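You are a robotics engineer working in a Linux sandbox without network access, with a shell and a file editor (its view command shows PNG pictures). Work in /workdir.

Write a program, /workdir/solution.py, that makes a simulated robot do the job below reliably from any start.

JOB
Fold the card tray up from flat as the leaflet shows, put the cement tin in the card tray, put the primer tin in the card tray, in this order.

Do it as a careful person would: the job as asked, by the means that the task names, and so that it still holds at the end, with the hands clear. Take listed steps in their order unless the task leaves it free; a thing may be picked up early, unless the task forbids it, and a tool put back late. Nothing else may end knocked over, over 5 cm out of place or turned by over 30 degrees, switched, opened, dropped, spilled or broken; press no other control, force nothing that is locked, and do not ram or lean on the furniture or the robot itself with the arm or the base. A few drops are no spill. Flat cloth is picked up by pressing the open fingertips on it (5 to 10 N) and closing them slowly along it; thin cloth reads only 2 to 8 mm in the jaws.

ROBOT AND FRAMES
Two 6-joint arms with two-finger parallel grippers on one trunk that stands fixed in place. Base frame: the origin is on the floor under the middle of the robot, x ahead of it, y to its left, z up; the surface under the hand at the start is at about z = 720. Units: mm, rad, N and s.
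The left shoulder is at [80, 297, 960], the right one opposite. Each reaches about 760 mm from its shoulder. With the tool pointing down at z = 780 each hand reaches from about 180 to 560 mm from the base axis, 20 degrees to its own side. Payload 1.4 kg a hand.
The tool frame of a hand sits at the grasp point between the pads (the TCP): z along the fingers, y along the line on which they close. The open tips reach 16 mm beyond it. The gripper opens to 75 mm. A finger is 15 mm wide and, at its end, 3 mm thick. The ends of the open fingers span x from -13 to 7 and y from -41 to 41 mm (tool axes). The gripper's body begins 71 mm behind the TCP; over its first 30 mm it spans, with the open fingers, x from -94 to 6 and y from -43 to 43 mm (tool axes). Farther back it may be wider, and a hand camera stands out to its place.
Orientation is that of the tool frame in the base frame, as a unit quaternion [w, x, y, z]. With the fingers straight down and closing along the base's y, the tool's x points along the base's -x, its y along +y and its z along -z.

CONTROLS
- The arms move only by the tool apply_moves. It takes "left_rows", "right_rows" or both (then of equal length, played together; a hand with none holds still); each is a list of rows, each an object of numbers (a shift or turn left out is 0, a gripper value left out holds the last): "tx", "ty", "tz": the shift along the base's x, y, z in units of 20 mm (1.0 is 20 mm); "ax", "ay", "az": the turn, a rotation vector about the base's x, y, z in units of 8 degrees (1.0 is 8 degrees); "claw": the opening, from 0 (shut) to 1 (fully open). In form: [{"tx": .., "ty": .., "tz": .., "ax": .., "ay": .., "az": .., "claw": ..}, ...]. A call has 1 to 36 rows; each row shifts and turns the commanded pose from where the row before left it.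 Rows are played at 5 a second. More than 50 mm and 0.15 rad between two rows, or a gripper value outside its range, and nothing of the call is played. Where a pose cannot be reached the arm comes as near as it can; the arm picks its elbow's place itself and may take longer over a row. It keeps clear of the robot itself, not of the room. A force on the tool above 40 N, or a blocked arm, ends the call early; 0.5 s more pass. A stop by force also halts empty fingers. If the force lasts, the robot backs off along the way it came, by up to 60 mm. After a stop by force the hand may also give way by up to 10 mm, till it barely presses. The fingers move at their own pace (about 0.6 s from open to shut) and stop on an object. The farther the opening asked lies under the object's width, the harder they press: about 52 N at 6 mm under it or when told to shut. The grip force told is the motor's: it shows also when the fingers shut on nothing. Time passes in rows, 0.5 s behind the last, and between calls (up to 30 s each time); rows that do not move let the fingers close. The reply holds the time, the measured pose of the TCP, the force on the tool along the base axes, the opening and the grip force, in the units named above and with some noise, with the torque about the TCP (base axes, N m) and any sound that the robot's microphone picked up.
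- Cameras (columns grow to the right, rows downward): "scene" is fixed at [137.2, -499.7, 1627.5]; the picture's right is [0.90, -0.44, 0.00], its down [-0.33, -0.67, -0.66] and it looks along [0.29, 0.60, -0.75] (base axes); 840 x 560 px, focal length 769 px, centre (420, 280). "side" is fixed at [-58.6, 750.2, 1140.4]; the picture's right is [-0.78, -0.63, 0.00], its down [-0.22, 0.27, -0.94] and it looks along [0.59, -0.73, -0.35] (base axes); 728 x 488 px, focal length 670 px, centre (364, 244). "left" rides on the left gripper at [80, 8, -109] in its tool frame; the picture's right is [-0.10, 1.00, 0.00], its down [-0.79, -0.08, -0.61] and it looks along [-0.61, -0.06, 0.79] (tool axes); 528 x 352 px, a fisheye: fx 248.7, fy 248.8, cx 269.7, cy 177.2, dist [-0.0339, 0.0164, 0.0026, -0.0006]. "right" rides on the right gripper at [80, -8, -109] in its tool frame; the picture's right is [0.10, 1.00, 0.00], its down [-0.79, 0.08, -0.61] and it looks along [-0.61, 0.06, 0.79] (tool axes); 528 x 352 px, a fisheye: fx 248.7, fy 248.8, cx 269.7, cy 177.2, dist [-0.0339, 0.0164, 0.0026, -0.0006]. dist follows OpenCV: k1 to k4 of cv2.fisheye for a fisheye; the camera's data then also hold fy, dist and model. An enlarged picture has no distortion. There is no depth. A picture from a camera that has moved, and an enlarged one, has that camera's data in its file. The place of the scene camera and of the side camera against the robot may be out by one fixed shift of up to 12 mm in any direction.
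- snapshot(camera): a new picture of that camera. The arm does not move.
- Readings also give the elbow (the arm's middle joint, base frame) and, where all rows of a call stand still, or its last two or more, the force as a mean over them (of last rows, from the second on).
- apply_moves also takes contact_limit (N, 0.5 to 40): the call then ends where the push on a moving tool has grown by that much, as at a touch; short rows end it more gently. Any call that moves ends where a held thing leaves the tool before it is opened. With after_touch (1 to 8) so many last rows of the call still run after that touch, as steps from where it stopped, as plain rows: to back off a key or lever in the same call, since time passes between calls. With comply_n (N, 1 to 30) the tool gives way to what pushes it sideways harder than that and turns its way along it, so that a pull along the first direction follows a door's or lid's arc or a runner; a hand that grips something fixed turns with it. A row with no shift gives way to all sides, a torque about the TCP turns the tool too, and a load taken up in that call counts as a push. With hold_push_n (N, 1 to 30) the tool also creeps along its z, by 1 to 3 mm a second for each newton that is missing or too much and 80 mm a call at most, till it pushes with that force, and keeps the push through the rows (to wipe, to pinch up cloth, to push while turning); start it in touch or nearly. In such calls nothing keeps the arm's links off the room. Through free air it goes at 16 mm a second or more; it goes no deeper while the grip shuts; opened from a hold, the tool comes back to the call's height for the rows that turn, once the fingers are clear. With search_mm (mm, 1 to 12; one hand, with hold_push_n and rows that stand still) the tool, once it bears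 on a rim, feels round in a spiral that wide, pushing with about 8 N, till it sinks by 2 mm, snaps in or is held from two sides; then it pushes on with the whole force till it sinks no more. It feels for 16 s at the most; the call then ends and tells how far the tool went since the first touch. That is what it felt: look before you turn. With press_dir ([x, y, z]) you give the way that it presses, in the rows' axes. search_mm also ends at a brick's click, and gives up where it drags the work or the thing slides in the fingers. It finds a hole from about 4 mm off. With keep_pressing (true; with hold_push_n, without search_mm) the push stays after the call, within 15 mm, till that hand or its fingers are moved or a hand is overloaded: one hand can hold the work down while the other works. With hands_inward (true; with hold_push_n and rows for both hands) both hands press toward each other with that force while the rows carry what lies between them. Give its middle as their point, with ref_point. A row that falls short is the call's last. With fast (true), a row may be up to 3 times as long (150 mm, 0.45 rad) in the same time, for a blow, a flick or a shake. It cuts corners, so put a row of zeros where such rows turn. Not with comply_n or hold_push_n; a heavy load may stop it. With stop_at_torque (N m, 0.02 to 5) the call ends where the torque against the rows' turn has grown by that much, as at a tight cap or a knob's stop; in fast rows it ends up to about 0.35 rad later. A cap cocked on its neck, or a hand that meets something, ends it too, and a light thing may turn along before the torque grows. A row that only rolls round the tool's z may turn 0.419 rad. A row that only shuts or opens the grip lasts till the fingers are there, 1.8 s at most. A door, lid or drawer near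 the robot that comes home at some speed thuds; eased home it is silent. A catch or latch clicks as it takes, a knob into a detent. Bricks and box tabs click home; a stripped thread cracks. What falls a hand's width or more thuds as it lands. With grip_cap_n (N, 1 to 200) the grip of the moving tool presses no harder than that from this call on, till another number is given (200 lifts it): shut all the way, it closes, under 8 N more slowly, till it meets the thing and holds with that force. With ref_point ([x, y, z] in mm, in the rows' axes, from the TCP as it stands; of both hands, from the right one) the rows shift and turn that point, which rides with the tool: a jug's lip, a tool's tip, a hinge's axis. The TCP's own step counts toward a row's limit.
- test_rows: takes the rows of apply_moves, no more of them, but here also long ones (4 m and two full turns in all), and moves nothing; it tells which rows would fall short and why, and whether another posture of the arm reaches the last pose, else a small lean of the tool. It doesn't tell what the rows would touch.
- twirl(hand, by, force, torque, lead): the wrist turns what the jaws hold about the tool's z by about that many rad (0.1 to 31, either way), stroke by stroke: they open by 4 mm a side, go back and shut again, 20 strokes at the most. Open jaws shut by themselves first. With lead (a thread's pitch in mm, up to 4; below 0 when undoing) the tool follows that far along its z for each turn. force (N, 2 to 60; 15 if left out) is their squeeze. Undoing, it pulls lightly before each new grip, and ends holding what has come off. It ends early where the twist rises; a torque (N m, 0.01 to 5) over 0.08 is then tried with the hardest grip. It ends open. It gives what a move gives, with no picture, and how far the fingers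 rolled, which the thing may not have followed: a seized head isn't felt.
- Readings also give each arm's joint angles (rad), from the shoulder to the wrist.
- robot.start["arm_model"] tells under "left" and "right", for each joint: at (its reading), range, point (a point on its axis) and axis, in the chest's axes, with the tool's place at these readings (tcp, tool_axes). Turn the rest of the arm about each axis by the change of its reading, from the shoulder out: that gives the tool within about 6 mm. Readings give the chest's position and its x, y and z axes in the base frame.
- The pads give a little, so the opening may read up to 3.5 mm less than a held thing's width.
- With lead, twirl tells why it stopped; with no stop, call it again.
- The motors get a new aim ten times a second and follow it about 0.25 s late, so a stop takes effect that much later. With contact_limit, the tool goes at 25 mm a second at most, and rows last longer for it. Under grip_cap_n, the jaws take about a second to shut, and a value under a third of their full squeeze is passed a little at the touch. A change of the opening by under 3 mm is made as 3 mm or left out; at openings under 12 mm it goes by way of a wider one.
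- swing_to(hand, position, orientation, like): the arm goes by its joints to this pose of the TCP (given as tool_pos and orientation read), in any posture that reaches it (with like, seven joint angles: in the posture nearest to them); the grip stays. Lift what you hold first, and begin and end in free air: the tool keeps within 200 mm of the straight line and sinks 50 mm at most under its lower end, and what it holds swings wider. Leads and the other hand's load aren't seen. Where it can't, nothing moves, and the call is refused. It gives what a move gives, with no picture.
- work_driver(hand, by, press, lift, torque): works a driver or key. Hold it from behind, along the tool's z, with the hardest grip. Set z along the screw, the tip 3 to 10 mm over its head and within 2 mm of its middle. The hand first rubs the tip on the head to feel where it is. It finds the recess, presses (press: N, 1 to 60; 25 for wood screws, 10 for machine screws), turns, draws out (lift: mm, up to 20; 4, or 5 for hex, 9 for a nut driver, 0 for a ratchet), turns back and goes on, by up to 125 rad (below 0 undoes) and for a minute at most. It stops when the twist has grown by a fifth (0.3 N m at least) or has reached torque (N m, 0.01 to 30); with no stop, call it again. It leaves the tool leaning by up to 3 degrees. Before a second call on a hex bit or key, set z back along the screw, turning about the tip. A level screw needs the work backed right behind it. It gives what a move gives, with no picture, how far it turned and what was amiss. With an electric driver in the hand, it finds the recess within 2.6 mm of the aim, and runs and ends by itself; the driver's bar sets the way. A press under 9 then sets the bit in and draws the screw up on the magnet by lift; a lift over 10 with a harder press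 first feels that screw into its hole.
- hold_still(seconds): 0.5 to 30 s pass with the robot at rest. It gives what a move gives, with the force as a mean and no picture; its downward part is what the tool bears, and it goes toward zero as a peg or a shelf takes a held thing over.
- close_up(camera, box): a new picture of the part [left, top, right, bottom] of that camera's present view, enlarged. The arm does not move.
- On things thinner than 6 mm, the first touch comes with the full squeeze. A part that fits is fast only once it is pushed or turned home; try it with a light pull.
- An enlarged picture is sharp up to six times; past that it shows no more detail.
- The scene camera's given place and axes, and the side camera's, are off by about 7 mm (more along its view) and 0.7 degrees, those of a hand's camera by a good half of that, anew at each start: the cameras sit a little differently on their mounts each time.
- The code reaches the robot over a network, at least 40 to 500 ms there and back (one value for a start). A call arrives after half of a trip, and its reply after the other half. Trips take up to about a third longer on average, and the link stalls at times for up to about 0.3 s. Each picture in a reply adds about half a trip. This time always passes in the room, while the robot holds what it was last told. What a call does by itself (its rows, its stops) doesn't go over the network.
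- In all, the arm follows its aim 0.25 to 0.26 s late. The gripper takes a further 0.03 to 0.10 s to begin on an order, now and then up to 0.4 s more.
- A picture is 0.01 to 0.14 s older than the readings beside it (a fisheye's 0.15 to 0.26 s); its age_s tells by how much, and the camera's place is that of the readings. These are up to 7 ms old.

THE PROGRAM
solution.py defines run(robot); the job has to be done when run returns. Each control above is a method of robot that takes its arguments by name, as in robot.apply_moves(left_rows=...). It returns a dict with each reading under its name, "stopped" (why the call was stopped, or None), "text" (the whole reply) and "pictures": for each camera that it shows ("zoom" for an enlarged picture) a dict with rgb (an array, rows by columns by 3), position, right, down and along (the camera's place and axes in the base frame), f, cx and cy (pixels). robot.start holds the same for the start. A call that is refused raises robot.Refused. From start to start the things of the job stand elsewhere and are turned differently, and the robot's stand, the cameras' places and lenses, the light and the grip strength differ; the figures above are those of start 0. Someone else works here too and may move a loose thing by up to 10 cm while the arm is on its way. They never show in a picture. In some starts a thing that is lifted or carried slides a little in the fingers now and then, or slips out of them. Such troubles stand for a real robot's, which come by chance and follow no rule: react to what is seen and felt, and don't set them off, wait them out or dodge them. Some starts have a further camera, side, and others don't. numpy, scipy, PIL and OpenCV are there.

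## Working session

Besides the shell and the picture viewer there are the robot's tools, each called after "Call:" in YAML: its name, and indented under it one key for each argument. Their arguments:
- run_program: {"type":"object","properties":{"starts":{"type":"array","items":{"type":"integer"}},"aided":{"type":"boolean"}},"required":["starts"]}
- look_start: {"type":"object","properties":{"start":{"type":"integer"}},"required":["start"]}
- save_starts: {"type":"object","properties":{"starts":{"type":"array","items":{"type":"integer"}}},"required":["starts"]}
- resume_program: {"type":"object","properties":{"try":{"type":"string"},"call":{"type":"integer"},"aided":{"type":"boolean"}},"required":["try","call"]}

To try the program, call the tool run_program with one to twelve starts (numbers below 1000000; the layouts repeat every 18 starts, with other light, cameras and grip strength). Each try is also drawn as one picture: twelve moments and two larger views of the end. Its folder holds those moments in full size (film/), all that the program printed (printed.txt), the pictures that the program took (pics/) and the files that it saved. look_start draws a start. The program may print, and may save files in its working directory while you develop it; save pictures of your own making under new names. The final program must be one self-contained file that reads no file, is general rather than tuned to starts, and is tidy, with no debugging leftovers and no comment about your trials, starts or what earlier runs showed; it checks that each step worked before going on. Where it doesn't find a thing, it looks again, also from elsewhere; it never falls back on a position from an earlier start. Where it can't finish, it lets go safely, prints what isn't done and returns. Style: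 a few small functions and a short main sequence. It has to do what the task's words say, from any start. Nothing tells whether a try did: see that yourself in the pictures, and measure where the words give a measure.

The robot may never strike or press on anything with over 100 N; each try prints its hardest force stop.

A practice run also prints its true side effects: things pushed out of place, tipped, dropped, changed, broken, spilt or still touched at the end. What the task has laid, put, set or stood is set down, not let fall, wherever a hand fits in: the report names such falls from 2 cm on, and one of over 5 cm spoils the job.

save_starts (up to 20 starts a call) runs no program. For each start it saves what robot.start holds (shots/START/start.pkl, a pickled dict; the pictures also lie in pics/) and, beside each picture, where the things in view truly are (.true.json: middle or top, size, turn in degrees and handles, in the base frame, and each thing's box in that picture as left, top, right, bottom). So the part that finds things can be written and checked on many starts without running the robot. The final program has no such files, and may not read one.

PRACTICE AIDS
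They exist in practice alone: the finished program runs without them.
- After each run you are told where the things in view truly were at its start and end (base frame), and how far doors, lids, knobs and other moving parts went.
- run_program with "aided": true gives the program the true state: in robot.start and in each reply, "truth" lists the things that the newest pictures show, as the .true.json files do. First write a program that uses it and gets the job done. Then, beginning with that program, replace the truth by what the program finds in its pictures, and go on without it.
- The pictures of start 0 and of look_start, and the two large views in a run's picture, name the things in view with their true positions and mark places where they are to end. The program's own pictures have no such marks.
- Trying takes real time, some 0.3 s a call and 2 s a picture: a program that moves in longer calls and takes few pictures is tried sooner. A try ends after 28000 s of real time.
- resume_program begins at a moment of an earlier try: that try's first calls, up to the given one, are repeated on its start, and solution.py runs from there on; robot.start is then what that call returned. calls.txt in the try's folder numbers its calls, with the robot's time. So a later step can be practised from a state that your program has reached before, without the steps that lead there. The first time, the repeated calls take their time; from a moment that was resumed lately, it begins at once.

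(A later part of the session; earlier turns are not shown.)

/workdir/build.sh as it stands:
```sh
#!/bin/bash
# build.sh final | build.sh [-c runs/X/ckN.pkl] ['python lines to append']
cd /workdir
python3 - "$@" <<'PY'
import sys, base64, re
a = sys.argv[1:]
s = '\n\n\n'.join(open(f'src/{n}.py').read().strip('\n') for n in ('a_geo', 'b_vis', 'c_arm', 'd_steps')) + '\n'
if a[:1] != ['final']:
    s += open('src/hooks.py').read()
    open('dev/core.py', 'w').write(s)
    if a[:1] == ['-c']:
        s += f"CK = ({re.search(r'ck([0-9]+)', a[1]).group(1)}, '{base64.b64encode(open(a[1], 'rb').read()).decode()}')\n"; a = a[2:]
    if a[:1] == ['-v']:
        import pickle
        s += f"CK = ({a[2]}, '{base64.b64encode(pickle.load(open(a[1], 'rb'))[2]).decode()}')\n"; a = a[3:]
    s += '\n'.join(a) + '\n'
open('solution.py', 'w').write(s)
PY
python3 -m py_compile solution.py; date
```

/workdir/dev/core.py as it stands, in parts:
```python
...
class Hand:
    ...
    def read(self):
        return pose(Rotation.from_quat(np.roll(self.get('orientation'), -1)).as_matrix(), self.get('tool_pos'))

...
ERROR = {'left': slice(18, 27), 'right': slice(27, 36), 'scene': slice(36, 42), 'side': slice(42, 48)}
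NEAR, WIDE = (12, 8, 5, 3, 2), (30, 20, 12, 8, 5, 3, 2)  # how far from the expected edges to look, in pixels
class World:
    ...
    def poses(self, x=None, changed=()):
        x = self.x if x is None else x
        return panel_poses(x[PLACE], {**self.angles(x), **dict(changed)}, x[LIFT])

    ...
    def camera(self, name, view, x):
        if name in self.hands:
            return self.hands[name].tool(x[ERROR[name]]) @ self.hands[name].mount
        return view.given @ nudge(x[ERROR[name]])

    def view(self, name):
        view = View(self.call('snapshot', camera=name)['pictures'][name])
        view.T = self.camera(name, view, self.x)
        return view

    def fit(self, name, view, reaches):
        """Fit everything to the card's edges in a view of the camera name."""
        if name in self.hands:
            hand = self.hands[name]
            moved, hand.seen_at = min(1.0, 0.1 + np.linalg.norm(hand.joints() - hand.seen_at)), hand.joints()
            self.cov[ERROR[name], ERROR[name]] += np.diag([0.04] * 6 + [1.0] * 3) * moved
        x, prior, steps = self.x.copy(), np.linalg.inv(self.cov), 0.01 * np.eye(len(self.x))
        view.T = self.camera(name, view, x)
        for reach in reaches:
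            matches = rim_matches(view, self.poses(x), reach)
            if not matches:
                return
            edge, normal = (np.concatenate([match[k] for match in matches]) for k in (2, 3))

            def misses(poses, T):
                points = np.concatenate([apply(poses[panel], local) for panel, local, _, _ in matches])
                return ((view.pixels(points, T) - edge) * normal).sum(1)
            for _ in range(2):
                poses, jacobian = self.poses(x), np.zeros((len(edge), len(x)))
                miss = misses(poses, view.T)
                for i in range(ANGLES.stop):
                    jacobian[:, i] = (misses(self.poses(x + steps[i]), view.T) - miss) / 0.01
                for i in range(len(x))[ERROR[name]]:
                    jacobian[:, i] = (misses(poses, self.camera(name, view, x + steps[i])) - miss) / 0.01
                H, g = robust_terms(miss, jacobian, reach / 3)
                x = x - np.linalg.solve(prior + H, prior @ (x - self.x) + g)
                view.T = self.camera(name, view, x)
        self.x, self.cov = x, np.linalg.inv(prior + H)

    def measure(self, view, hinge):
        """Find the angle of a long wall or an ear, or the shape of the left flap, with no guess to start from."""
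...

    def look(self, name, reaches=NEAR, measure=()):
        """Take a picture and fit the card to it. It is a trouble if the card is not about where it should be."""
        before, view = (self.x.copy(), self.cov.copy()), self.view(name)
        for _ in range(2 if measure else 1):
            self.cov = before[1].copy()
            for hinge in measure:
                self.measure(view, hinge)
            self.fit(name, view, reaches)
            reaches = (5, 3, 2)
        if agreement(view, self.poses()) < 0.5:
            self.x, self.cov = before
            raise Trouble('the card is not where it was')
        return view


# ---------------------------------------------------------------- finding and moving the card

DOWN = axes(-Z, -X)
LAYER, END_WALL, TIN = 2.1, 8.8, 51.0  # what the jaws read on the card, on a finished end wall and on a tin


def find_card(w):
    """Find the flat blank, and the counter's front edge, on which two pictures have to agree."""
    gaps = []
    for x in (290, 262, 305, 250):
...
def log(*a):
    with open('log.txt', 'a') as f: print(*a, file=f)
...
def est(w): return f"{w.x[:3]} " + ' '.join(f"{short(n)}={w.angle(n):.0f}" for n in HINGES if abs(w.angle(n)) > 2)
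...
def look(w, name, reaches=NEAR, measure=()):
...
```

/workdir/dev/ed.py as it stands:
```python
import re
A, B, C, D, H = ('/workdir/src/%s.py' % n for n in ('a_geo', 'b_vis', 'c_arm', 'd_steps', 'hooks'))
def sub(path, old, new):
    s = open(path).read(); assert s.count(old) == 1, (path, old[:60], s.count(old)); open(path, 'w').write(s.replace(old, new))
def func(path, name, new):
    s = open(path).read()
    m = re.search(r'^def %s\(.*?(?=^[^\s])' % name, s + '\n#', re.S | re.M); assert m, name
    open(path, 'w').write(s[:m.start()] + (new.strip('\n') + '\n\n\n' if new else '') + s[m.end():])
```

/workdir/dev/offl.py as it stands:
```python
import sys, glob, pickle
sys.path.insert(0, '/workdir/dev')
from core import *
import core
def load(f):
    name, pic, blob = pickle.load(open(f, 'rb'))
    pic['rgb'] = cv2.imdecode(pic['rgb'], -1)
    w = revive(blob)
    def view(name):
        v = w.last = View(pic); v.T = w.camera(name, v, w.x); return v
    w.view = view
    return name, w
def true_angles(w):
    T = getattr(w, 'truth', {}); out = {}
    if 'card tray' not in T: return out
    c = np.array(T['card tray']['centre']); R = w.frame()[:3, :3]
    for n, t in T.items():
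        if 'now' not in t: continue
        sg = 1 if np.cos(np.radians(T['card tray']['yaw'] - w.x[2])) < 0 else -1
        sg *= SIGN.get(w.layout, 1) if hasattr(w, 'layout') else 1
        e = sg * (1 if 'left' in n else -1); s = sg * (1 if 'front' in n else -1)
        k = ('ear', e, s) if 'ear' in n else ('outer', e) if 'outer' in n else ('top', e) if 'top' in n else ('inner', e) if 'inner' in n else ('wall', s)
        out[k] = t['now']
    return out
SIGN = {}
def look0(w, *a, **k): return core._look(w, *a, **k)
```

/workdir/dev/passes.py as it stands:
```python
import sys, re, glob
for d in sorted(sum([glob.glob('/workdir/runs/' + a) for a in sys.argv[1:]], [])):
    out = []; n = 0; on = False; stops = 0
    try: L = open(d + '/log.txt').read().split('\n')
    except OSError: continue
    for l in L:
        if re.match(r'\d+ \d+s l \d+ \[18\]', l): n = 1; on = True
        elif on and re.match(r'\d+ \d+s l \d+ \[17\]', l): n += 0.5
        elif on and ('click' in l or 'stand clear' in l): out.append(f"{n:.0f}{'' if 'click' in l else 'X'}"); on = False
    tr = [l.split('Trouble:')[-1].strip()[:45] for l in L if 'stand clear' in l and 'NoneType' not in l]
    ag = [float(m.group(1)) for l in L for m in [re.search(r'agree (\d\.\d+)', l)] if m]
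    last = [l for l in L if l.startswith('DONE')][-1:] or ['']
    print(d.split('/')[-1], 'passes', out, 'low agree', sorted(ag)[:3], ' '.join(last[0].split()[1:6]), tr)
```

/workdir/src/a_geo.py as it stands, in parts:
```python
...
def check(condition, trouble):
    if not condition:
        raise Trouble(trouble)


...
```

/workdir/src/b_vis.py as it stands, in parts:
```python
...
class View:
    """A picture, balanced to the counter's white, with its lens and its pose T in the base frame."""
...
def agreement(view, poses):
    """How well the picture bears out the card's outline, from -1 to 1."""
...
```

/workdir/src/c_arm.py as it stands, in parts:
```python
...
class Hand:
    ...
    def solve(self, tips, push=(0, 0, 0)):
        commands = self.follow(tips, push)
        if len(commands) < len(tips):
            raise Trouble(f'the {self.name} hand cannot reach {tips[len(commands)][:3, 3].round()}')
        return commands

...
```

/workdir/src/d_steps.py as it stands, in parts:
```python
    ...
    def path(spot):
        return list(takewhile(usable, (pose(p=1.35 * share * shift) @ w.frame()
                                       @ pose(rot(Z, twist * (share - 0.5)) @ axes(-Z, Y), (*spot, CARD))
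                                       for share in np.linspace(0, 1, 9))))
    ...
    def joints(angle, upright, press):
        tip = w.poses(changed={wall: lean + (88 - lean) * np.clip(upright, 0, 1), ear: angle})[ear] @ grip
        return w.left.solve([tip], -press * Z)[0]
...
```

View /workdir/runs/066_start40/v214.jpg

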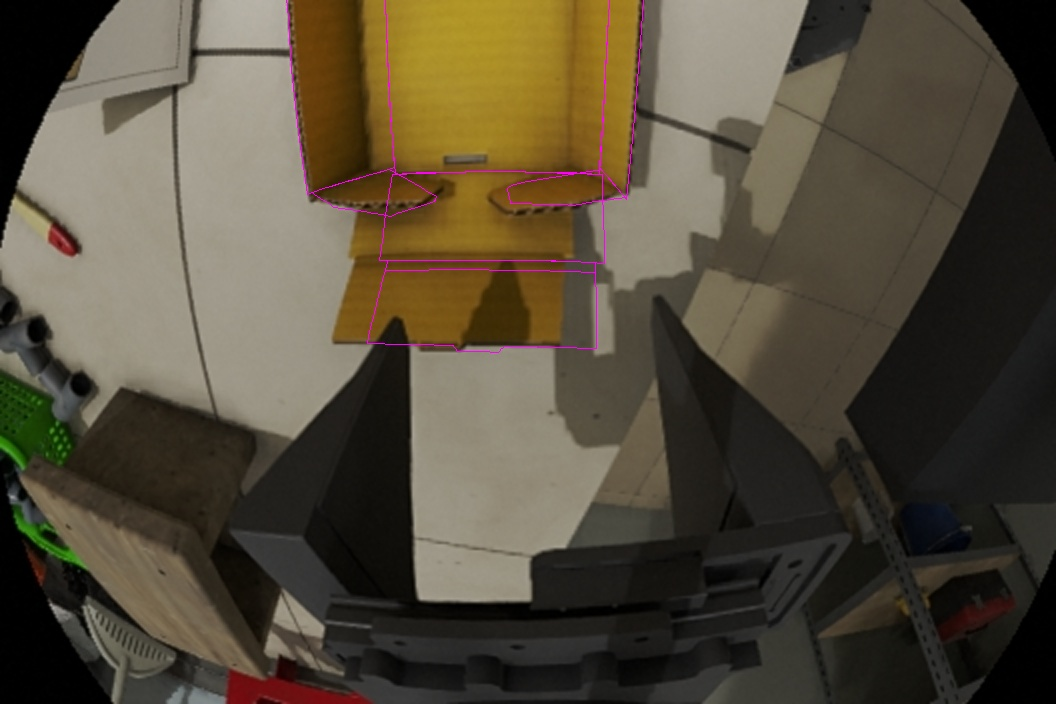

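```bash
cd /workdir; sed -n 140,165p runs/066_start40/log.txt | cut -c1-230; ls runs/066_start40/*.jpg | sed -n 18,40p | xargs -n1 basename | tr '\n' ' '
```

```text
===== close_first_end
146 294s l 33 [40] -> [87. 81. 67.] [-18. -23. -50.] F [ 1.  0. -0.] o 40.6g0 
      true [395 258 721] 96.0 t0 bw=65 fw=74 lbe=80 lfe=81 rbe=79 rfe=81
148 LOOK l  agree 0.97 cpu 0.2 [403.3 256.9  96.3] w+=66 w-=74 e++=81 e+-=82 e-+=81 e--=84 | true [395 258 721] 96.0 t0 bw=65 fw=74 lbe=80 lfe=81 rbe=79 rfe=81
149 295s l 4  -> [69. 63. 25.] [-18. -22. -50.] F [-0.  0.  0.] o 40.6g0 
      true [395 258 721] 96.0 t0 bw=65 fw=74 lbe=80 lfe=81 rbe=79 rfe=81
151 297s l 2  -> [68. 59. 16.] [-18. -22. -50.] F [-2. -1.  2.] o 40.6g0 
      true [395 258 721] 96.0 t0 bw=65 fw=74 lbe=80 lfe=81 rbe=79 rfe=81
153 298s l 2  -> [65. 58. 17.] [-17. -22. -50.] F [ 1.  1. -0.] o 40.6g0 
      true [395 258 721] 96.0 t0 bw=65 fw=74 lbe=80 lfe=81 rbe=79 rfe=81
155 299s l 3 [0] -> [64. 57. 17.] [-18. -22. -50.] F [ 1.  1. -0.] o 2.0g58 
      true [396 258 722] 95.0 t0 bw=65 fw=74 lbe=80 lfe=81 rbe=79 rfe=81
157 301s l 5  -> [63. 61. 20.] [-15. -15. -53.] F [-0. -0.  1.] o 2.0g58 
      true [401 271 723] 108.0 t1 bw=76 fw=74 lbe=80 lfe=81 rbe=79 rfe=81
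159 303s l 4  -> [66. 57. 17.] [-17.  -1. -55.] F [-5.  0. 12.] o 2.0g58 
      true [397 270 721] 108.0 t0 bw=88 fw=74 lbe=80 lfe=81 rbe=79 rfe=81
161 309s r 30 [45] -> [-105.  -10.  110.] [  0. -38. -43.] F [1. 1. 0.] o 44.9g0 
      true [397 270 721] 108.0 t0 bw=88 fw=74 lbe=80 lfe=81 rbe=79 rfe=81
163 LOOK r  agree 0.50 cpu 0.2 [400.6 270.7 103.9] w+=82 w-=74 e++=81 e+-=82 e-+=81 e--=84 | true [397 270 721] 108.0 t0 bw=88 fw=74 lbe=80 lfe=81 rbe=79 rfe=81
164 312s r 6  -> [-107.  -11.   64.] [  0. -38. -42.] F [ 0. -1.  0.] o 44.9g0 
      true [397 270 721] 108.0 t0 bw=88 fw=74 lbe=80 lfe=81 rbe=79 rfe=81
166 LOOK r  agree 0.55 cpu 0.2 [400.7 271.1 107.9] w+=81 w-=74 e++=81 e+-=82 e-+=81 e--=84 | true [397 270 721] 108.0 t0 bw=88 fw=74 lbe=80 lfe=81 rbe=79 rfe=81
167 314s r 5  -> [-106.  -10.   30.] [ -0. -39. -42.] F [1. 0. 0.] o 44.9g0 
      true [397 270 721] 108.0 t0 bw=88 fw=74 lbe=80 lfe=81 rbe=79 rfe=81
169 LOOK r  agree 0.55 cpu 0.2 [401.  271.2 110.1] w+=80 w-=74 e++=80 e+-=82 e-+=81 e--=84 | true [397 270 721] 108.0 t0 bw=88 fw=74 lbe=80 lfe=81 rbe=79 rfe=81
170 316s r 2  -> [-105.   -9.   15.] [ -0. -39. -42.] F [-0.  1.  1.] o 44.9g0 
v133.jpg v135.jpg v145.jpg v148.jpg v163.jpg v166.jpg v169.jpg v214.jpg v232.jpg v235.jpg v238.jpg v241.jpg v258.jpg v261.jpg v276.jpg v279.jpg v282.jpg v297.jpg v300.jpg v327.jpg v330.jpg v355.jpg v360.jpg 
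```

```bash
cd /workdir; python3 - <<'E'
import cv2, numpy as np
a=[cv2.imread(f'runs/066_start40/v{n}.jpg') for n in (163,169)]
cv2.imwrite('/tmp/a.png', np.vstack(a))
E
grep -h "LOOK r" runs/06[156]_*/log.txt | awk '{print $5}' | sort -n | head -12 | tr '\n' ' '
```

```text
0.50 0.55 0.55 0.72 0.77 0.80 0.80 0.81 0.81 0.81 0.82 0.82 
```

View /tmp/a.png

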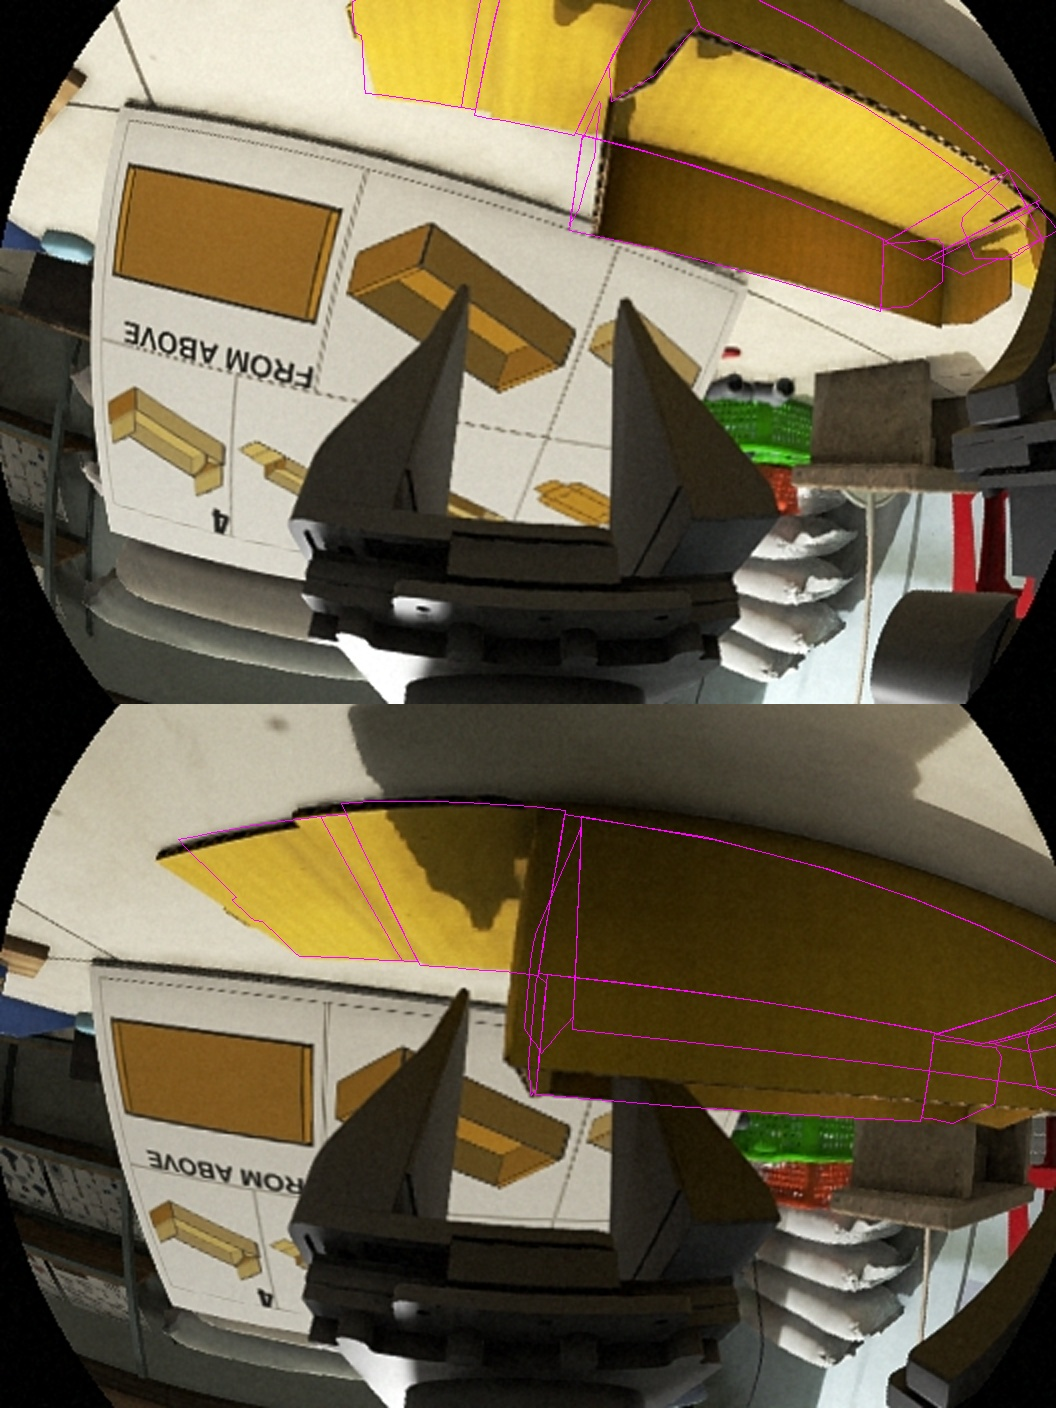

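```bash
cd /workdir; python3 - <<'E'
import sys; sys.path.insert(0,'dev')
from ed import *
sub(C,'''    def fit(self, name, view, reaches):
        """Fit everything to the card's edges in a view of the camera name."""
        if name in self.hands:
            hand = self.hands[name]
            moved, hand.seen_at = min(1.0, 0.1 + np.linalg.norm(hand.joints() - hand.seen_at)), hand.joints()
            self.cov[ERROR[name], ERROR[name]] += np.diag([0.04] * 6 + [1.0] * 3) * moved
        x, prior, steps = self.x.copy(), np.linalg.inv(self.cov), 0.01 * np.eye(len(self.x))
''','''    def fit(self, name, view, reaches, offset=0.0):
        """Fit everything to the card's edges in a view of the camera name, beginning this far off the mean."""
        x, prior, steps = self.x + offset, np.linalg.inv(self.cov), 0.01 * np.eye(len(self.x))
''')
sub(C,'''    def view(self, name):
        view = View(''','''    def view(self, name):
        """Take a picture. An arm's errors have changed a little if it has moved since its last one."""
        if name in self.hands:
            hand = self.hands[name]
            moved, hand.seen_at = min(1.0, 0.1 + np.linalg.norm(hand.joints() - hand.seen_at)), hand.joints()
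            self.cov[ERROR[name], ERROR[name]] += np.diag([0.04] * 6 + [1.0] * 3) * moved
        view = View(''')
s=open(C).read()
i=s.index('    def look(self')
s=s[:i]+'''    def look(self, name, reaches=NEAR, measure=()):
        """Take a picture and fit the card to it, from further guesses as long as the fit is poor."""
        view, random = self.view(name), np.random.default_rng(0)
        before = best = self.x, self.cov
        top = 0.55
        for guess in range(13):
            self.x, self.cov = before[0].copy(), before[1].copy()
            if guess:
                self.fit(name, view, WIDE, np.linalg.cholesky(self.cov) @ random.normal(0, 1.3, len(self.x)))
            for passes in (reaches, (5, 3, 2))[guess > 0:1 + bool(measure)]:
                self.cov = before[1].copy()
                for hinge in measure:
                    self.measure(view, hinge)
                self.fit(name, view, passes)
            score = agreement(view, self.poses())
            if score > top + 0.04:
                best, top = (self.x, self.cov), score
            if top > 0.84:
                break
        self.x, self.cov = best
        view.T = self.camera(name, view, self.x)
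        check(best is not before, 'the card is not where it was')
        return view
'''
open(C,'w').write(s)
E
./build.sh; cat > /tmp/s6.py <<'E'
exec(open('/workdir/dev/offl.py').read())
import os, re, time; os.chdir('/tmp')
ag=core.agreement
def spy(v,p):
    a=ag(v,p); S.append(round(float(a),2)); return a
core.agreement=spy
for d in sorted(glob.glob('/workdir/runs/06[156]_*')):
    L=open(d+'/log.txt').read().split('\n')
    for k,l in enumerate(L):
        m=re.match(r'(\d+) LOOK (\w) +agree (\S+)',l)
        if m and float(m.group(3))<0.85:
            name,w=load(f'{d}/v{int(m.group(1)):03d}.pkl'); S=[]
            t=time.time()
            try: look0(w,name,(45,*WIDE) if name=='right' else WIDE); r=est(w)
            except Trouble: r='TROUBLE'
            print(d[-11:],m.group(1),name,m.group(3),S,f'{time.time()-t:.0f}s\n     old',l.split('cpu')[1][4:110],'\n     new',r[:105], '\n     ', l.split('|')[1][:90])
E
python3 /tmp/s6.py | head -120
```

```text
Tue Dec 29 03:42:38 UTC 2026
/061_start2 42 left 0.71 [0.71, 0.72, 0.71, 0.72, 0.71, 0.72, 0.72, 0.71, 0.71, 0.71, 0.71, 0.72, 0.72] 2s
     old  [363.  469.1  90.3] w+=36 | true [359 471 725] -90.0 t2 fw=35 
     new [363.5 468.   90.4] w+=36 
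       true [359 471 725] -90.0 t2 fw=35
/061_start2 61 left 0.71 [0.69, 0.71, 0.68, 0.71, 0.71, 0.71, 0.71, 0.71, 0.71, 0.71, 0.69, 0.71, 0.7] 3s
     old  [363.6 469.4  88.7] w+=36 w-=77 | true [360 472 726] 89.0 t3 bw=31 fw=76 lfe=-7 rfe=-7 
     new [364.8 469.3  88.7] w+=36 w-=77 
       true [360 472 726] 89.0 t3 bw=31 fw=76 lfe=-7 rfe=-7
/061_start2 478 right 0.80 [0.8, 0.8, 0.8, 0.79, 0.8, 0.8, 0.79, 0.79, 0.8, 0.79, 0.79, 0.79, 0.79] 2s
     old  [392.2 263.6 113.7] w+=88 w-=89 e++=5 e+-=70 o+=48 t+=57 i+=10 e-+=89 e--=89 o-=92 t-=88 i-=92 | true [38 
     new [392.1 263.5 113.7] w+=88 w-=88 e++=5 e+-=70 o+=48 t+=57 i+=10 e-+=89 e--=89 o-=92 t-=88 i-=92 
       true [386 269 721] -66.0 t0 bw=88 fw=88 lbe=85 lfe=85 liw=63 low=51 lwt=56 rbe=89 rfe=89 
/061_start2 481 right 0.82 [0.82, 0.82, 0.82, 0.82, 0.82, 0.82, 0.82, 0.82, 0.82, 0.82, 0.82, 0.82, 0.82] 2s
     old  [392.3 263.1 113.7] w+=88 w-=89 e++=5 e+-=70 o+=48 t+=57 i+=10 e-+=89 e--=89 o-=93 t-=88 i-=92 | true [38 
     new [392.3 262.6 113.5] w+=87 w-=89 e++=5 e+-=70 o+=47 t+=57 i+=10 e-+=89 e--=89 o-=93 t-=88 i-=92 
       true [386 269 721] -66.0 t0 bw=88 fw=88 lbe=85 lfe=85 liw=63 low=51 lwt=56 rbe=89 rfe=89 
/061_start2 484 right 0.81 [0.83, 0.83, 0.83, 0.83, 0.83, 0.83, 0.83, 0.83, 0.83, 0.83, 0.83, 0.83, 0.83] 2s
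     old  [392.4 263.5 113.8] w+=88 w-=89 e++=5 e+-=70 o+=48 t+=57 i+=10 e-+=89 e--=89 o-=93 t-=88 i-=92 | true [38 
     new [392.4 263.3 113.8] w+=88 w-=88 e++=5 e+-=70 o+=48 t+=57 i+=10 e-+=89 e--=89 o-=93 t-=87 i-=92 
       true [386 269 721] -66.0 t0 bw=88 fw=88 lbe=85 lfe=85 liw=63 low=51 lwt=56 rbe=89 rfe=89 
/061_start2 500 left 0.80 [0.8, 0.8, 0.8, 0.8, 0.8, 0.8, 0.8, 0.8, 0.8, 0.8, 0.8, 0.8, 0.8] 2s
     old  [393.1 263.  113.9] w+=86 w-=89 e++=5 e+-=73 o+=58 t+=57 i+=14 e-+=89 e--=89 o-=93 t-=87 i-=92 | true [38 
     new [393.4 262.9 113.8] w+=87 w-=89 e++=5 e+-=72 o+=57 t+=58 i+=14 e-+=89 e--=89 o-=93 t-=87 i-=92 
       true [387 262 722] -65.0 t1 bw=88 fw=88 lbe=85 lfe=85 liw=63 low=51 lwt=56 rbe=89 rfe=89 
/061_start2 624 right 0.82 [0.91] 0s
     old  [396.2 261.2 112.2] w+=89 w-=88 e++=5 e+-=92 o+=52 t+=47 i+=64 e-+=89 e--=89 o-=91 t-=83 i-=92 | true [39 
     new [396.6 262.  112.3] w+=89 w-=88 e++=5 e+-=91 o+=52 t+=47 i+=64 e-+=89 e--=89 o-=91 t-=82 i-=92 
       true [391 265 721] -68.0 t0 bw=88 fw=90 lbe=85 lfe=86 liw=65 low=51 lwt=47 rbe=89 rfe=89 
/061_start2 640 left 0.83 [0.83, 0.83, 0.83, 0.83, 0.83, 0.83, 0.83, 0.83, 0.83, 0.83, 0.83, 0.83, 0.83] 2s
     old  [396.8 260.7 112.2] w+=90 w-=87 e++=5 e+-=92 o+=60 t+=56 i+=16 e-+=89 e--=89 o-=91 t-=80 i-=92 | true [39 
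     new [396.9 260.4 112.1] w+=90 w-=87 e++=5 e+-=92 o+=59 t+=57 i+=15 e-+=89 e--=89 o-=91 t-=80 i-=92 
       true [394 257 722] -67.0 t0 bw=88 fw=90 lbe=85 lfe=86 liw=64 low=51 lwt=47 rbe=89 rfe=89 
061_start26 50 left 0.83 [0.9] 0s
     old  [348.3 491.5  94.3] w+=36 | true [356 490 724] 95.0 t2 bw=31 
     new [348.1 491.1  94.3] w+=36 
       true [356 490 724] 95.0 t2 bw=31
061_start26 110 left 0.83 [0.87] 0s
     old  [336.7 477.3  89.5] w+=36 w-=75 e-+=2 | true [342 475 726] -91.0 t5 bw=74 fw=29 
     new [336.7 477.1  89.5] w+=36 w-=75 e-+=2 
       true [342 475 726] -91.0 t5 bw=74 fw=29
061_start27 41 left 0.82 [0.69, 0.68, 0.68, 0.86] 1s
     old  [298.  462.1  83.3] w+=36 | true [298 464 724] 84.0 t2 bw=32 
     new [297.2 461.1  83.5] w+=36 
       true [298 464 724] 84.0 t2 bw=32
061_start27 60 left 0.63 [0.63, 0.64, 0.68, 0.64, 0.67, 0.63, 0.63, 0.63, 0.63, 0.67, 0.63, 0.63, 0.63] 2s
     old  [307.6 479.3  87.8] w+=36 w-=74 | true [310 480 727] -91.0 t5 bw=75 fw=28 
     new [307.6 478.6  87.9] w+=36 w-=74 
       true [310 480 727] -91.0 t5 bw=75 fw=28
061_start27 343 right 0.80 [0.8, 0.8, 0.8, 0.8, 0.8, 0.8, 0.8, 0.8, 0.8, 0.8, 0.8, 0.8, 0.8] 2s
     old  [397.5 271.5 111.2] w+=87 w-=89 e++=82 e+-=82 e-+=89 e--=89 o-=89 t-=88 i-=92 | true [398 275 721] 112.0  
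     new [397.4 271.3 111.2] w+=87 w-=89 e++=82 e+-=82 e-+=89 e--=89 o-=89 t-=88 i-=92 
       true [398 275 721] 112.0 t0 bw=88 fw=90 lbe=89 lfe=89 liw=87 low=89 lwt=91 rbe=78 rfe=82
061_start27 490 right 0.84 [0.85] 0s
     old  [360.6 190.3 101.1] w+=88 w-=89 e++=89 e+-=89 o+=90 t+=88 i+=92 e-+=89 e--=89 o-=89 t-=88 i-=92 | true [3 
     new [360.3 192.5 101.2] w+=88 w-=89 e++=89 e+-=89 o+=90 t+=88 i+=92 e-+=89 e--=89 o-=88 t-=88 i-=92 
       true [360 194 721] 101.0 t0 bw=89 fw=89 lbe=89 lfe=89 liw=88 low=89 lwt=90 rbe=89 rfe=89 
/061_start3 42 left 0.58 [0.58, 0.58, 0.58, 0.58, 0.58, 0.58, 0.58, 0.58, 0.58, 0.58, 0.58, 0.58, 0.58] 2s
     old  [406.6 475.2  87.6] w+=36 | true [407 480 723] -92.0 t2 fw=33 
     new TROUBLE 
       true [407 480 723] -92.0 t2 fw=33
/061_start3 61 left 0.61 [0.61, 0.62, 0.61, 0.62, 0.61, 0.62, 0.62, 0.62, 0.62, 0.62, 0.62, 0.61, 0.62] 2s
     old  [401.7 477.7  88.6] w+=36 w-=74 | true [405 484 725] 89.0 t3 bw=31 fw=74 
     new [401.7 477.4  88.6] w+=36 w-=74 
       true [405 484 725] 89.0 t3 bw=31 fw=74
061_start32 61 left 0.74 [0.74, 0.74, 0.74, 0.74, 0.74, 0.74, 0.74, 0.74, 0.74, 0.74, 0.74, 0.74, 0.74] 2s
     old  [305.3 477.4  88.2] w+=36 w-=73 | true [308 469 727] 89.0 t5 bw=29 fw=74 
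     new [305.3 476.7  88.3] w+=36 w-=73 
       true [308 469 727] 89.0 t5 bw=29 fw=74
061_start34 42 left 0.59 [0.58, 0.59, 0.58, 0.59, 0.59, 0.59, 0.58, 0.58, 0.59, 0.58, 0.57, 0.59, 0.59] 2s
     old  [410.6 469.3  89.2] w+=36 | true [414 468 724] -91.0 t1 fw=33 
     new [410.8 468.7  89.2] w+=36 
       true [414 468 724] -91.0 t1 fw=33
061_start34 61 left 0.76 [0.76, 0.76, 0.76, 0.76, 0.76, 0.76, 0.76, 0.76, 0.76, 0.76, 0.76, 0.76, 0.76] 2s
     old  [407.2 474.4  88.8] w+=36 w-=73 | true [409 475 726] 88.0 t4 bw=30 fw=75 
     new [407.4 474.   88.9] w+=36 w-=73 
       true [409 475 726] 88.0 t4 bw=30 fw=75
061_start34 289 left 0.83 [0.84] 0s
     old  [420.  269.  109.7] w+=88 w-=88 e++=89 e+-=89 o+=90 t+=88 i+=92 e-+=83 e--=83 | true [419 270 721] 110.0  
     new [419.8 270.3 109.9] w+=88 w-=88 e++=89 e+-=89 o+=90 t+=88 i+=92 e-+=83 e--=84 
       true [419 270 721] 110.0 t0 bw=87 fw=88 lbe=82 lfe=82 rbe=89 rfe=89 riw=87 row=89 rwt=91
065_start20 316 left 0.83 [0.69, 0.69, 0.69, 0.7, 0.66, 0.69, 0.65, 0.65, 0.69, 0.69, 0.69, 0.69, 0.73] 2s
     old  [406.1 258.9  60.7] w+=89 w-=89 e++=89 e+-=89 o+=90 t+=88 i+=92 e-+=83 e--=83 | true [400 258 721] 62.0 t 
     new [407.3 258.5  60.6] w+=88 w-=88 e++=89 e+-=89 o+=91 t+=88 i+=92 e-+=83 e--=83 
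       true [400 258 721] 62.0 t0 bw=89 fw=88 lbe=81 lfe=81 rbe=89 rfe=89 riw=87 row=89 rwt=91
065_start20 437 left 0.75 [0.65, 0.65, 0.66, 0.65, 0.72, 0.65, 0.71, 0.65, 0.7, 0.71, 0.7, 0.71, 0.66] 2s
     old  [401.2 277.2 111.9] w+=89 w-=90 e++=89 e+-=89 o+=90 t+=88 i+=92 e-+=89 e--=89 o-=89 t-=88 i-=92 | true [3 
     new [402.6 277.7 112.1] w+=89 w-=90 e++=89 e+-=89 o+=90 t+=88 i+=92 e-+=89 e--=89 o-=89 t-=88 i-=92 
       true [398 274 721] -69.0 t0 bw=89 fw=89 lbe=89 lfe=89 liw=86 low=89 lwt=92 rbe=89 rfe=89 
065_start33 36 left 0.52 [0.52, 0.52, 0.52, 0.52, 0.52, 0.52, 0.52, 0.52, 0.52, 0.52, 0.52, 0.52, 0.52] 2s
     old  [100.  -35.  132.3]  | true [-160  480    2] 61.0 t180  
     new TROUBLE 
       true [-160  480    2] 61.0 t180 
065_start33 72 left 0.63 [0.63, 0.63, 0.63, 0.63, 0.63, 0.63, 0.63, 0.63, 0.63, 0.63, 0.63, 0.63, 0.63] 2s
     old  [155.   35.   90.3]  | true [-160  480    2] 61.0 t180  
     new [155.   35.   90.3]  
       true [-160  480    2] 61.0 t180 
066_start31 387 right 0.77 [0.79, 0.79, 0.79, 0.79, 0.79, 0.79, 0.79, 0.79, 0.79, 0.79, 0.79, 0.79, 0.79] 2s
     old  [394.7 273.1 111.3] w+=87 w-=90 e++=84 e+-=82 e-+=89 e--=89 o-=88 t-=88 i-=92 | true [394 273 721] -69.0  
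     new [394.6 272.7 111.2] w+=87 w-=90 e++=84 e+-=82 e-+=89 e--=89 o-=89 t-=88 i-=92 
       true [394 273 721] -69.0 t0 bw=89 fw=88 lbe=80 lfe=81 rbe=89 rfe=89 riw=87 row=89 rwt=91
066_start33 466 right 0.72 [0.79, 0.79, 0.79, 0.79, 0.79, 0.79, 0.79, 0.79, 0.79, 0.79, 0.79, 0.79, 0.79] 2s
     old  [354.9 190.8 100.8] w+=88 w-=89 e++=89 e+-=89 o+=90 t+=88 i+=92 e-+=89 e--=89 o-=89 t-=88 i-=92 | true [3 
     new [355.  190.6 100.8] w+=88 w-=89 e++=89 e+-=89 o+=90 t+=88 i+=92 e-+=89 e--=89 o-=89 t-=88 i-=92 
       true [347 199 721] 101.0 t0 bw=89 fw=89 lbe=89 lfe=89 liw=86 low=89 lwt=92 rbe=89 rfe=89 
066_start35 511 right 0.81 [0.88] 0s
     old  [351.6 192.3 102.3] w+=89 w-=89 e++=89 e+-=89 o+=90 t+=88 i+=92 e-+=89 e--=89 o-=90 t-=88 i-=92 | true [3 
     new [351.5 192.3 102.2] w+=89 w-=89 e++=89 e+-=89 o+=90 t+=88 i+=92 e-+=89 e--=89 o-=90 t-=88 i-=92 
       true [352 191 721] -78.0 t0 bw=89 fw=89 lbe=89 lfe=89 liw=86 low=89 lwt=92 rbe=89 rfe=89 
066_start40 163 right 0.50 [0.49, 0.1, 0.98] 1s
     old  [400.6 270.7 103.9] w+=82 w-=74 e++=81 e+-=82 e-+=81 e--=84 | true [397 270 721] 108.0 t0 bw=88 fw=74 lbe 
     new [400.9 266.9 107.9] w+=87 w-=74 e++=80 e+-=82 e-+=81 e--=84 
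       true [397 270 721] 108.0 t0 bw=88 fw=74 lbe=80 lfe=81 rbe=79 rfe=81
066_start40 166 right 0.55 [0.6, 0.6, 0.6, 0.6, 0.6, 0.6, 0.59, 0.6, 0.6, 0.6, 0.6, 0.6, 0.6] 2s
     old  [400.7 271.1 107.9] w+=81 w-=74 e++=81 e+-=82 e-+=81 e--=84 | true [397 270 721] 108.0 t0 bw=88 fw=74 lbe 
     new [397.5 270.7 106.2] w+=88 w-=74 e++=81 e+-=82 e-+=81 e--=84 
       true [397 270 721] 108.0 t0 bw=88 fw=74 lbe=80 lfe=81 rbe=79 rfe=81
066_start40 169 right 0.55 [0.54, 0.54, 0.54, 0.54, 0.54, 0.54, 0.54, 0.54, 0.54, 0.54, 0.54, 0.54, 0.54] 2s
     old  [401.  271.2 110.1] w+=80 w-=74 e++=80 e+-=82 e-+=81 e--=84 | true [397 270 721] 108.0 t0 bw=88 fw=74 lbe 
     new TROUBLE 
       true [397 270 721] 108.0 t0 bw=88 fw=74 lbe=80 lfe=81 rbe=79 rfe=81
```

```bash
cd /workdir; python3 - <<'E'
import cv2, numpy as np
a=[cv2.resize(cv2.imread(f'runs/{n}.jpg'),None,fx=0.7,fy=0.7,interpolation=cv2.INTER_AREA) for n in ('065_start20/v316','065_start20/v437','066_start33/v466','066_start31/v387')]
cv2.imwrite('/tmp/a.png', np.vstack([np.hstack(a[:2]),np.hstack(a[2:])]))
E
grep -n "\[18\]\|\[17\]\|click" runs/066_start31/log.txt | head -5 | cut -c1-120
```

```text
268:273 395s l 3 [17] -> [104.   8.  12.] [ -0.  -0. -57.] F [-1. -1. -0.] o 16.7g0 
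280:285 405s l 3 [17] -> [105.   9.   8.] [ -0.  -0. -57.] F [ 1. -1. -1.] o 16.4g0 
292:297 416s l 3 [17] -> [104.  10.  13.] [ -0.  -0. -57.] F [-1. -1.  0.] o 16.7g0 
304:309 427s l 3 [17] -> [103.   8.  18.] [ -1.  -0. -57.] F [ 0. -0.  3.] o 17.1g0 
316:321 437s l 3 [17] -> [104.  10.   8.] [  0.  -0. -57.] F [-1.  0. -0.] o 16.7g0 
```

View /tmp/a.png

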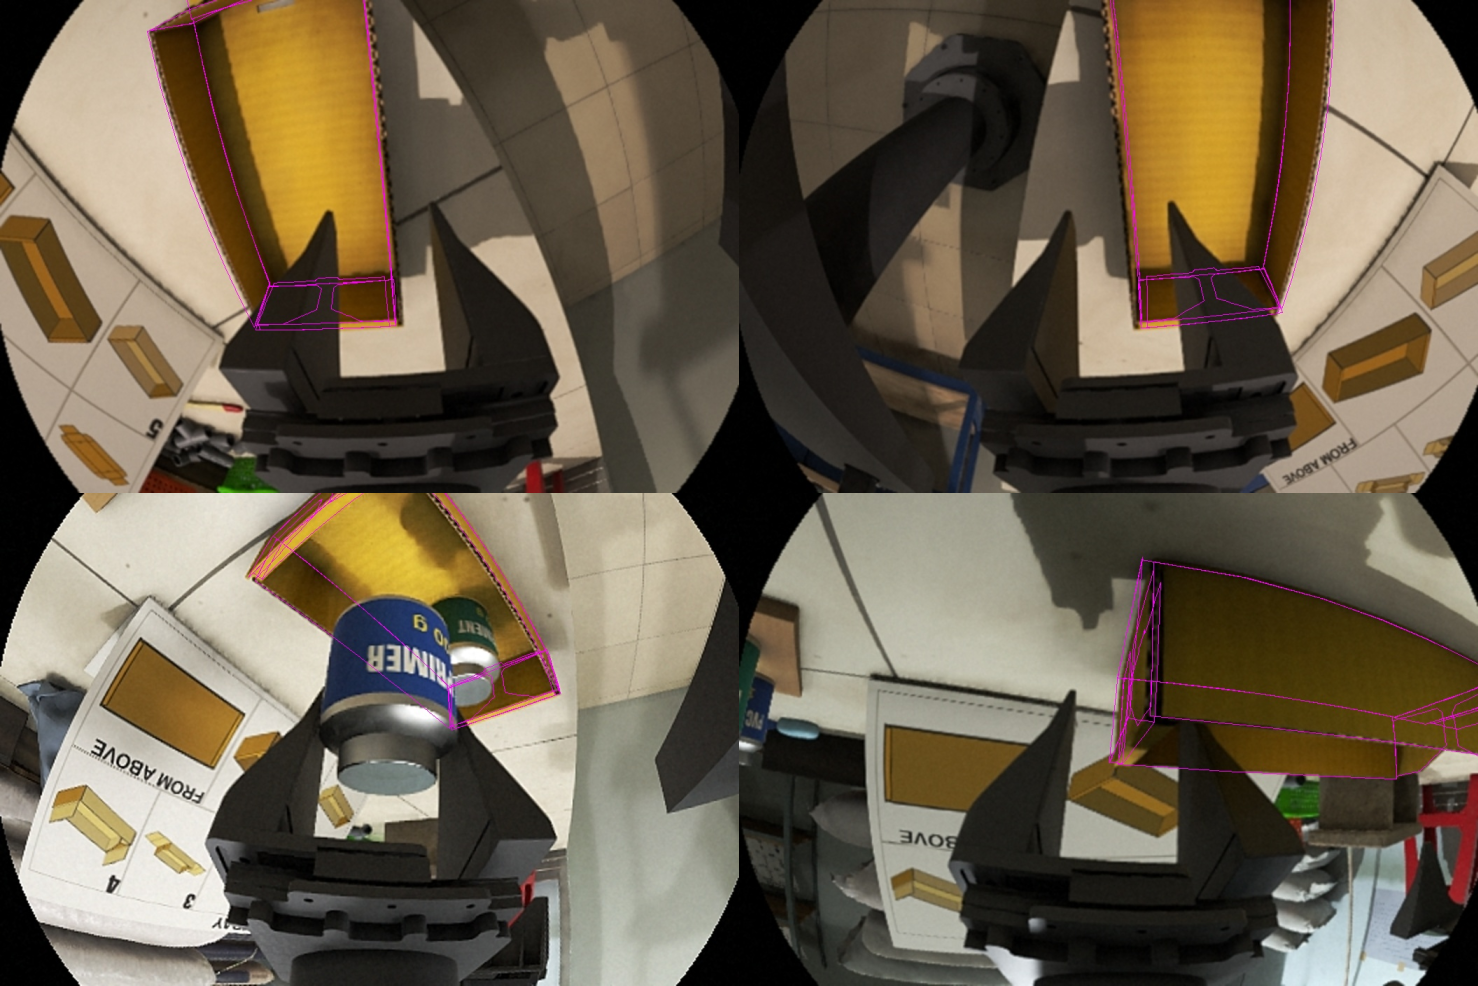

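```bash
cd /workdir; sed -i 's/        top = 0.55/        top = 0.5/' src/c_arm.py; ./build.sh; sed -i 's/\\\[18\\\]/\\[1[12]\\]/' dev/passes.py; sed -i "s/if re.match(r'\\\\d+ \\\\d+s l \\\\d+ \\\\\[1\[12\]\\\\\]', l): n = 1; on = True/if not on and re.match(r'\\\\d+ \\\\d+s l 3 \\\\[1[12]\\\\]', l): n = 1; on = True/; s/n += 0.5/n += 1/" dev/passes.py; grep -n "n = 1" dev/passes.py; python3 dev/passes.py '065_*' '066_*' | cut -c1-60
cat > /tmp/s7.py <<'E'
exec(open('/workdir/dev/offl.py').read())
import os, re, time; os.chdir('/tmp')
out=[]
for d in sorted(glob.glob('/workdir/runs/066_start3[1357]')+glob.glob('/workdir/runs/066_start41')):
    L=open(d+'/log.txt').read().split('\n')
    for k,l in enumerate(L):
        m=re.match(r'(\d+) LOOK (\w) +agree (\S+)',l)
        if m:
            name,w=load(f'{d}/v{int(m.group(1)):03d}.pkl')
            h=w.hands[name]; moved=min(1.0,0.1+np.linalg.norm(h.joints()-h.seen_at)); w.cov[ERROR[name],ERROR[name]]+=np.diag([0.04]*6+[1.0]*3)*moved
            x,c=w.x.copy(),w.cov.copy()
            try: look0(w,name,WIDE)
            except Trouble: continue
            i=np.r_[0:3,np.arange(48)[ERROR[name]]]
            dx=(w.x-x)[i]; out.append((round(float(dx@np.linalg.solve(c[np.ix_(i,i)],dx))),d[-2:],m.group(1),name[0]))
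print(len(out), np.percentile([o[0] for o in out],[50,75,90,97]), sorted(out)[-16:])
E
python3 /tmp/s7.py
```

```text
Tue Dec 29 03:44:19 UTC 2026
7:        if not on and re.match(r'\d+ \d+s l 3 \[1[12]\]', l): n = 1; on = True
065_start20 passes ['2', '1'] low agree [0.75, 0.83, 0.87] p
065_start21 passes ['2', '1'] low agree [0.86, 0.88, 0.88] p
065_start24 passes ['3', '2'] low agree [0.87, 0.9, 0.9] put
065_start25 passes ['5', '2'] low agree [0.86, 0.89, 0.91] p
065_start28 passes ['3', '2'] low agree [0.87, 0.92, 0.94] p
065_start29 passes ['2', '2'] low agree [0.87, 0.89, 0.9] pu
065_start30 passes ['4', '1'] low agree [0.86, 0.88, 0.88] p
065_start33 passes [] low agree [0.25, 0.26, 0.34] fold_firs
066_start31 passes ['7', '2'] low agree [0.77, 0.87, 0.9] pu
066_start33 passes ['1', '1'] low agree [0.72, 0.86, 0.87] p
066_start35 passes ['4', '1'] low agree [0.81, 0.85, 0.85] p
066_start36 passes [] low agree [0.48, 0.49, 0.49] fold_firs
066_start37 passes ['2', '3'] low agree [0.89, 0.89, 0.9] pu
066_start40 passes ['3', '1'] low agree [0.5, 0.55, 0.55] pu
066_start41 passes ['6', '1'] low agree [0.81, 0.84, 0.85] p
201 [ 2.  3.  6. 10.] [(7, '37', '136', 'l'), (8, '31', '137', 'l'), (8, '33', '205', 'l'), (8, '35', '100', 'l'), (8, '35', '76', 'l'), (8, '37', '133', 'l'), (8, '41', '488', 'l'), (8, '41', '77', 'l'), (9, '37', '98', 'l'), (10, '33', '241', 'l'), (10, '35', '121', 'l'), (12, '31', '240', 'l'), (13, '41', '250', 'l'), (14, '33', '298', 'l'), (14, '33', '76', 'l'), (47, '41', '87', 'l')]
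```

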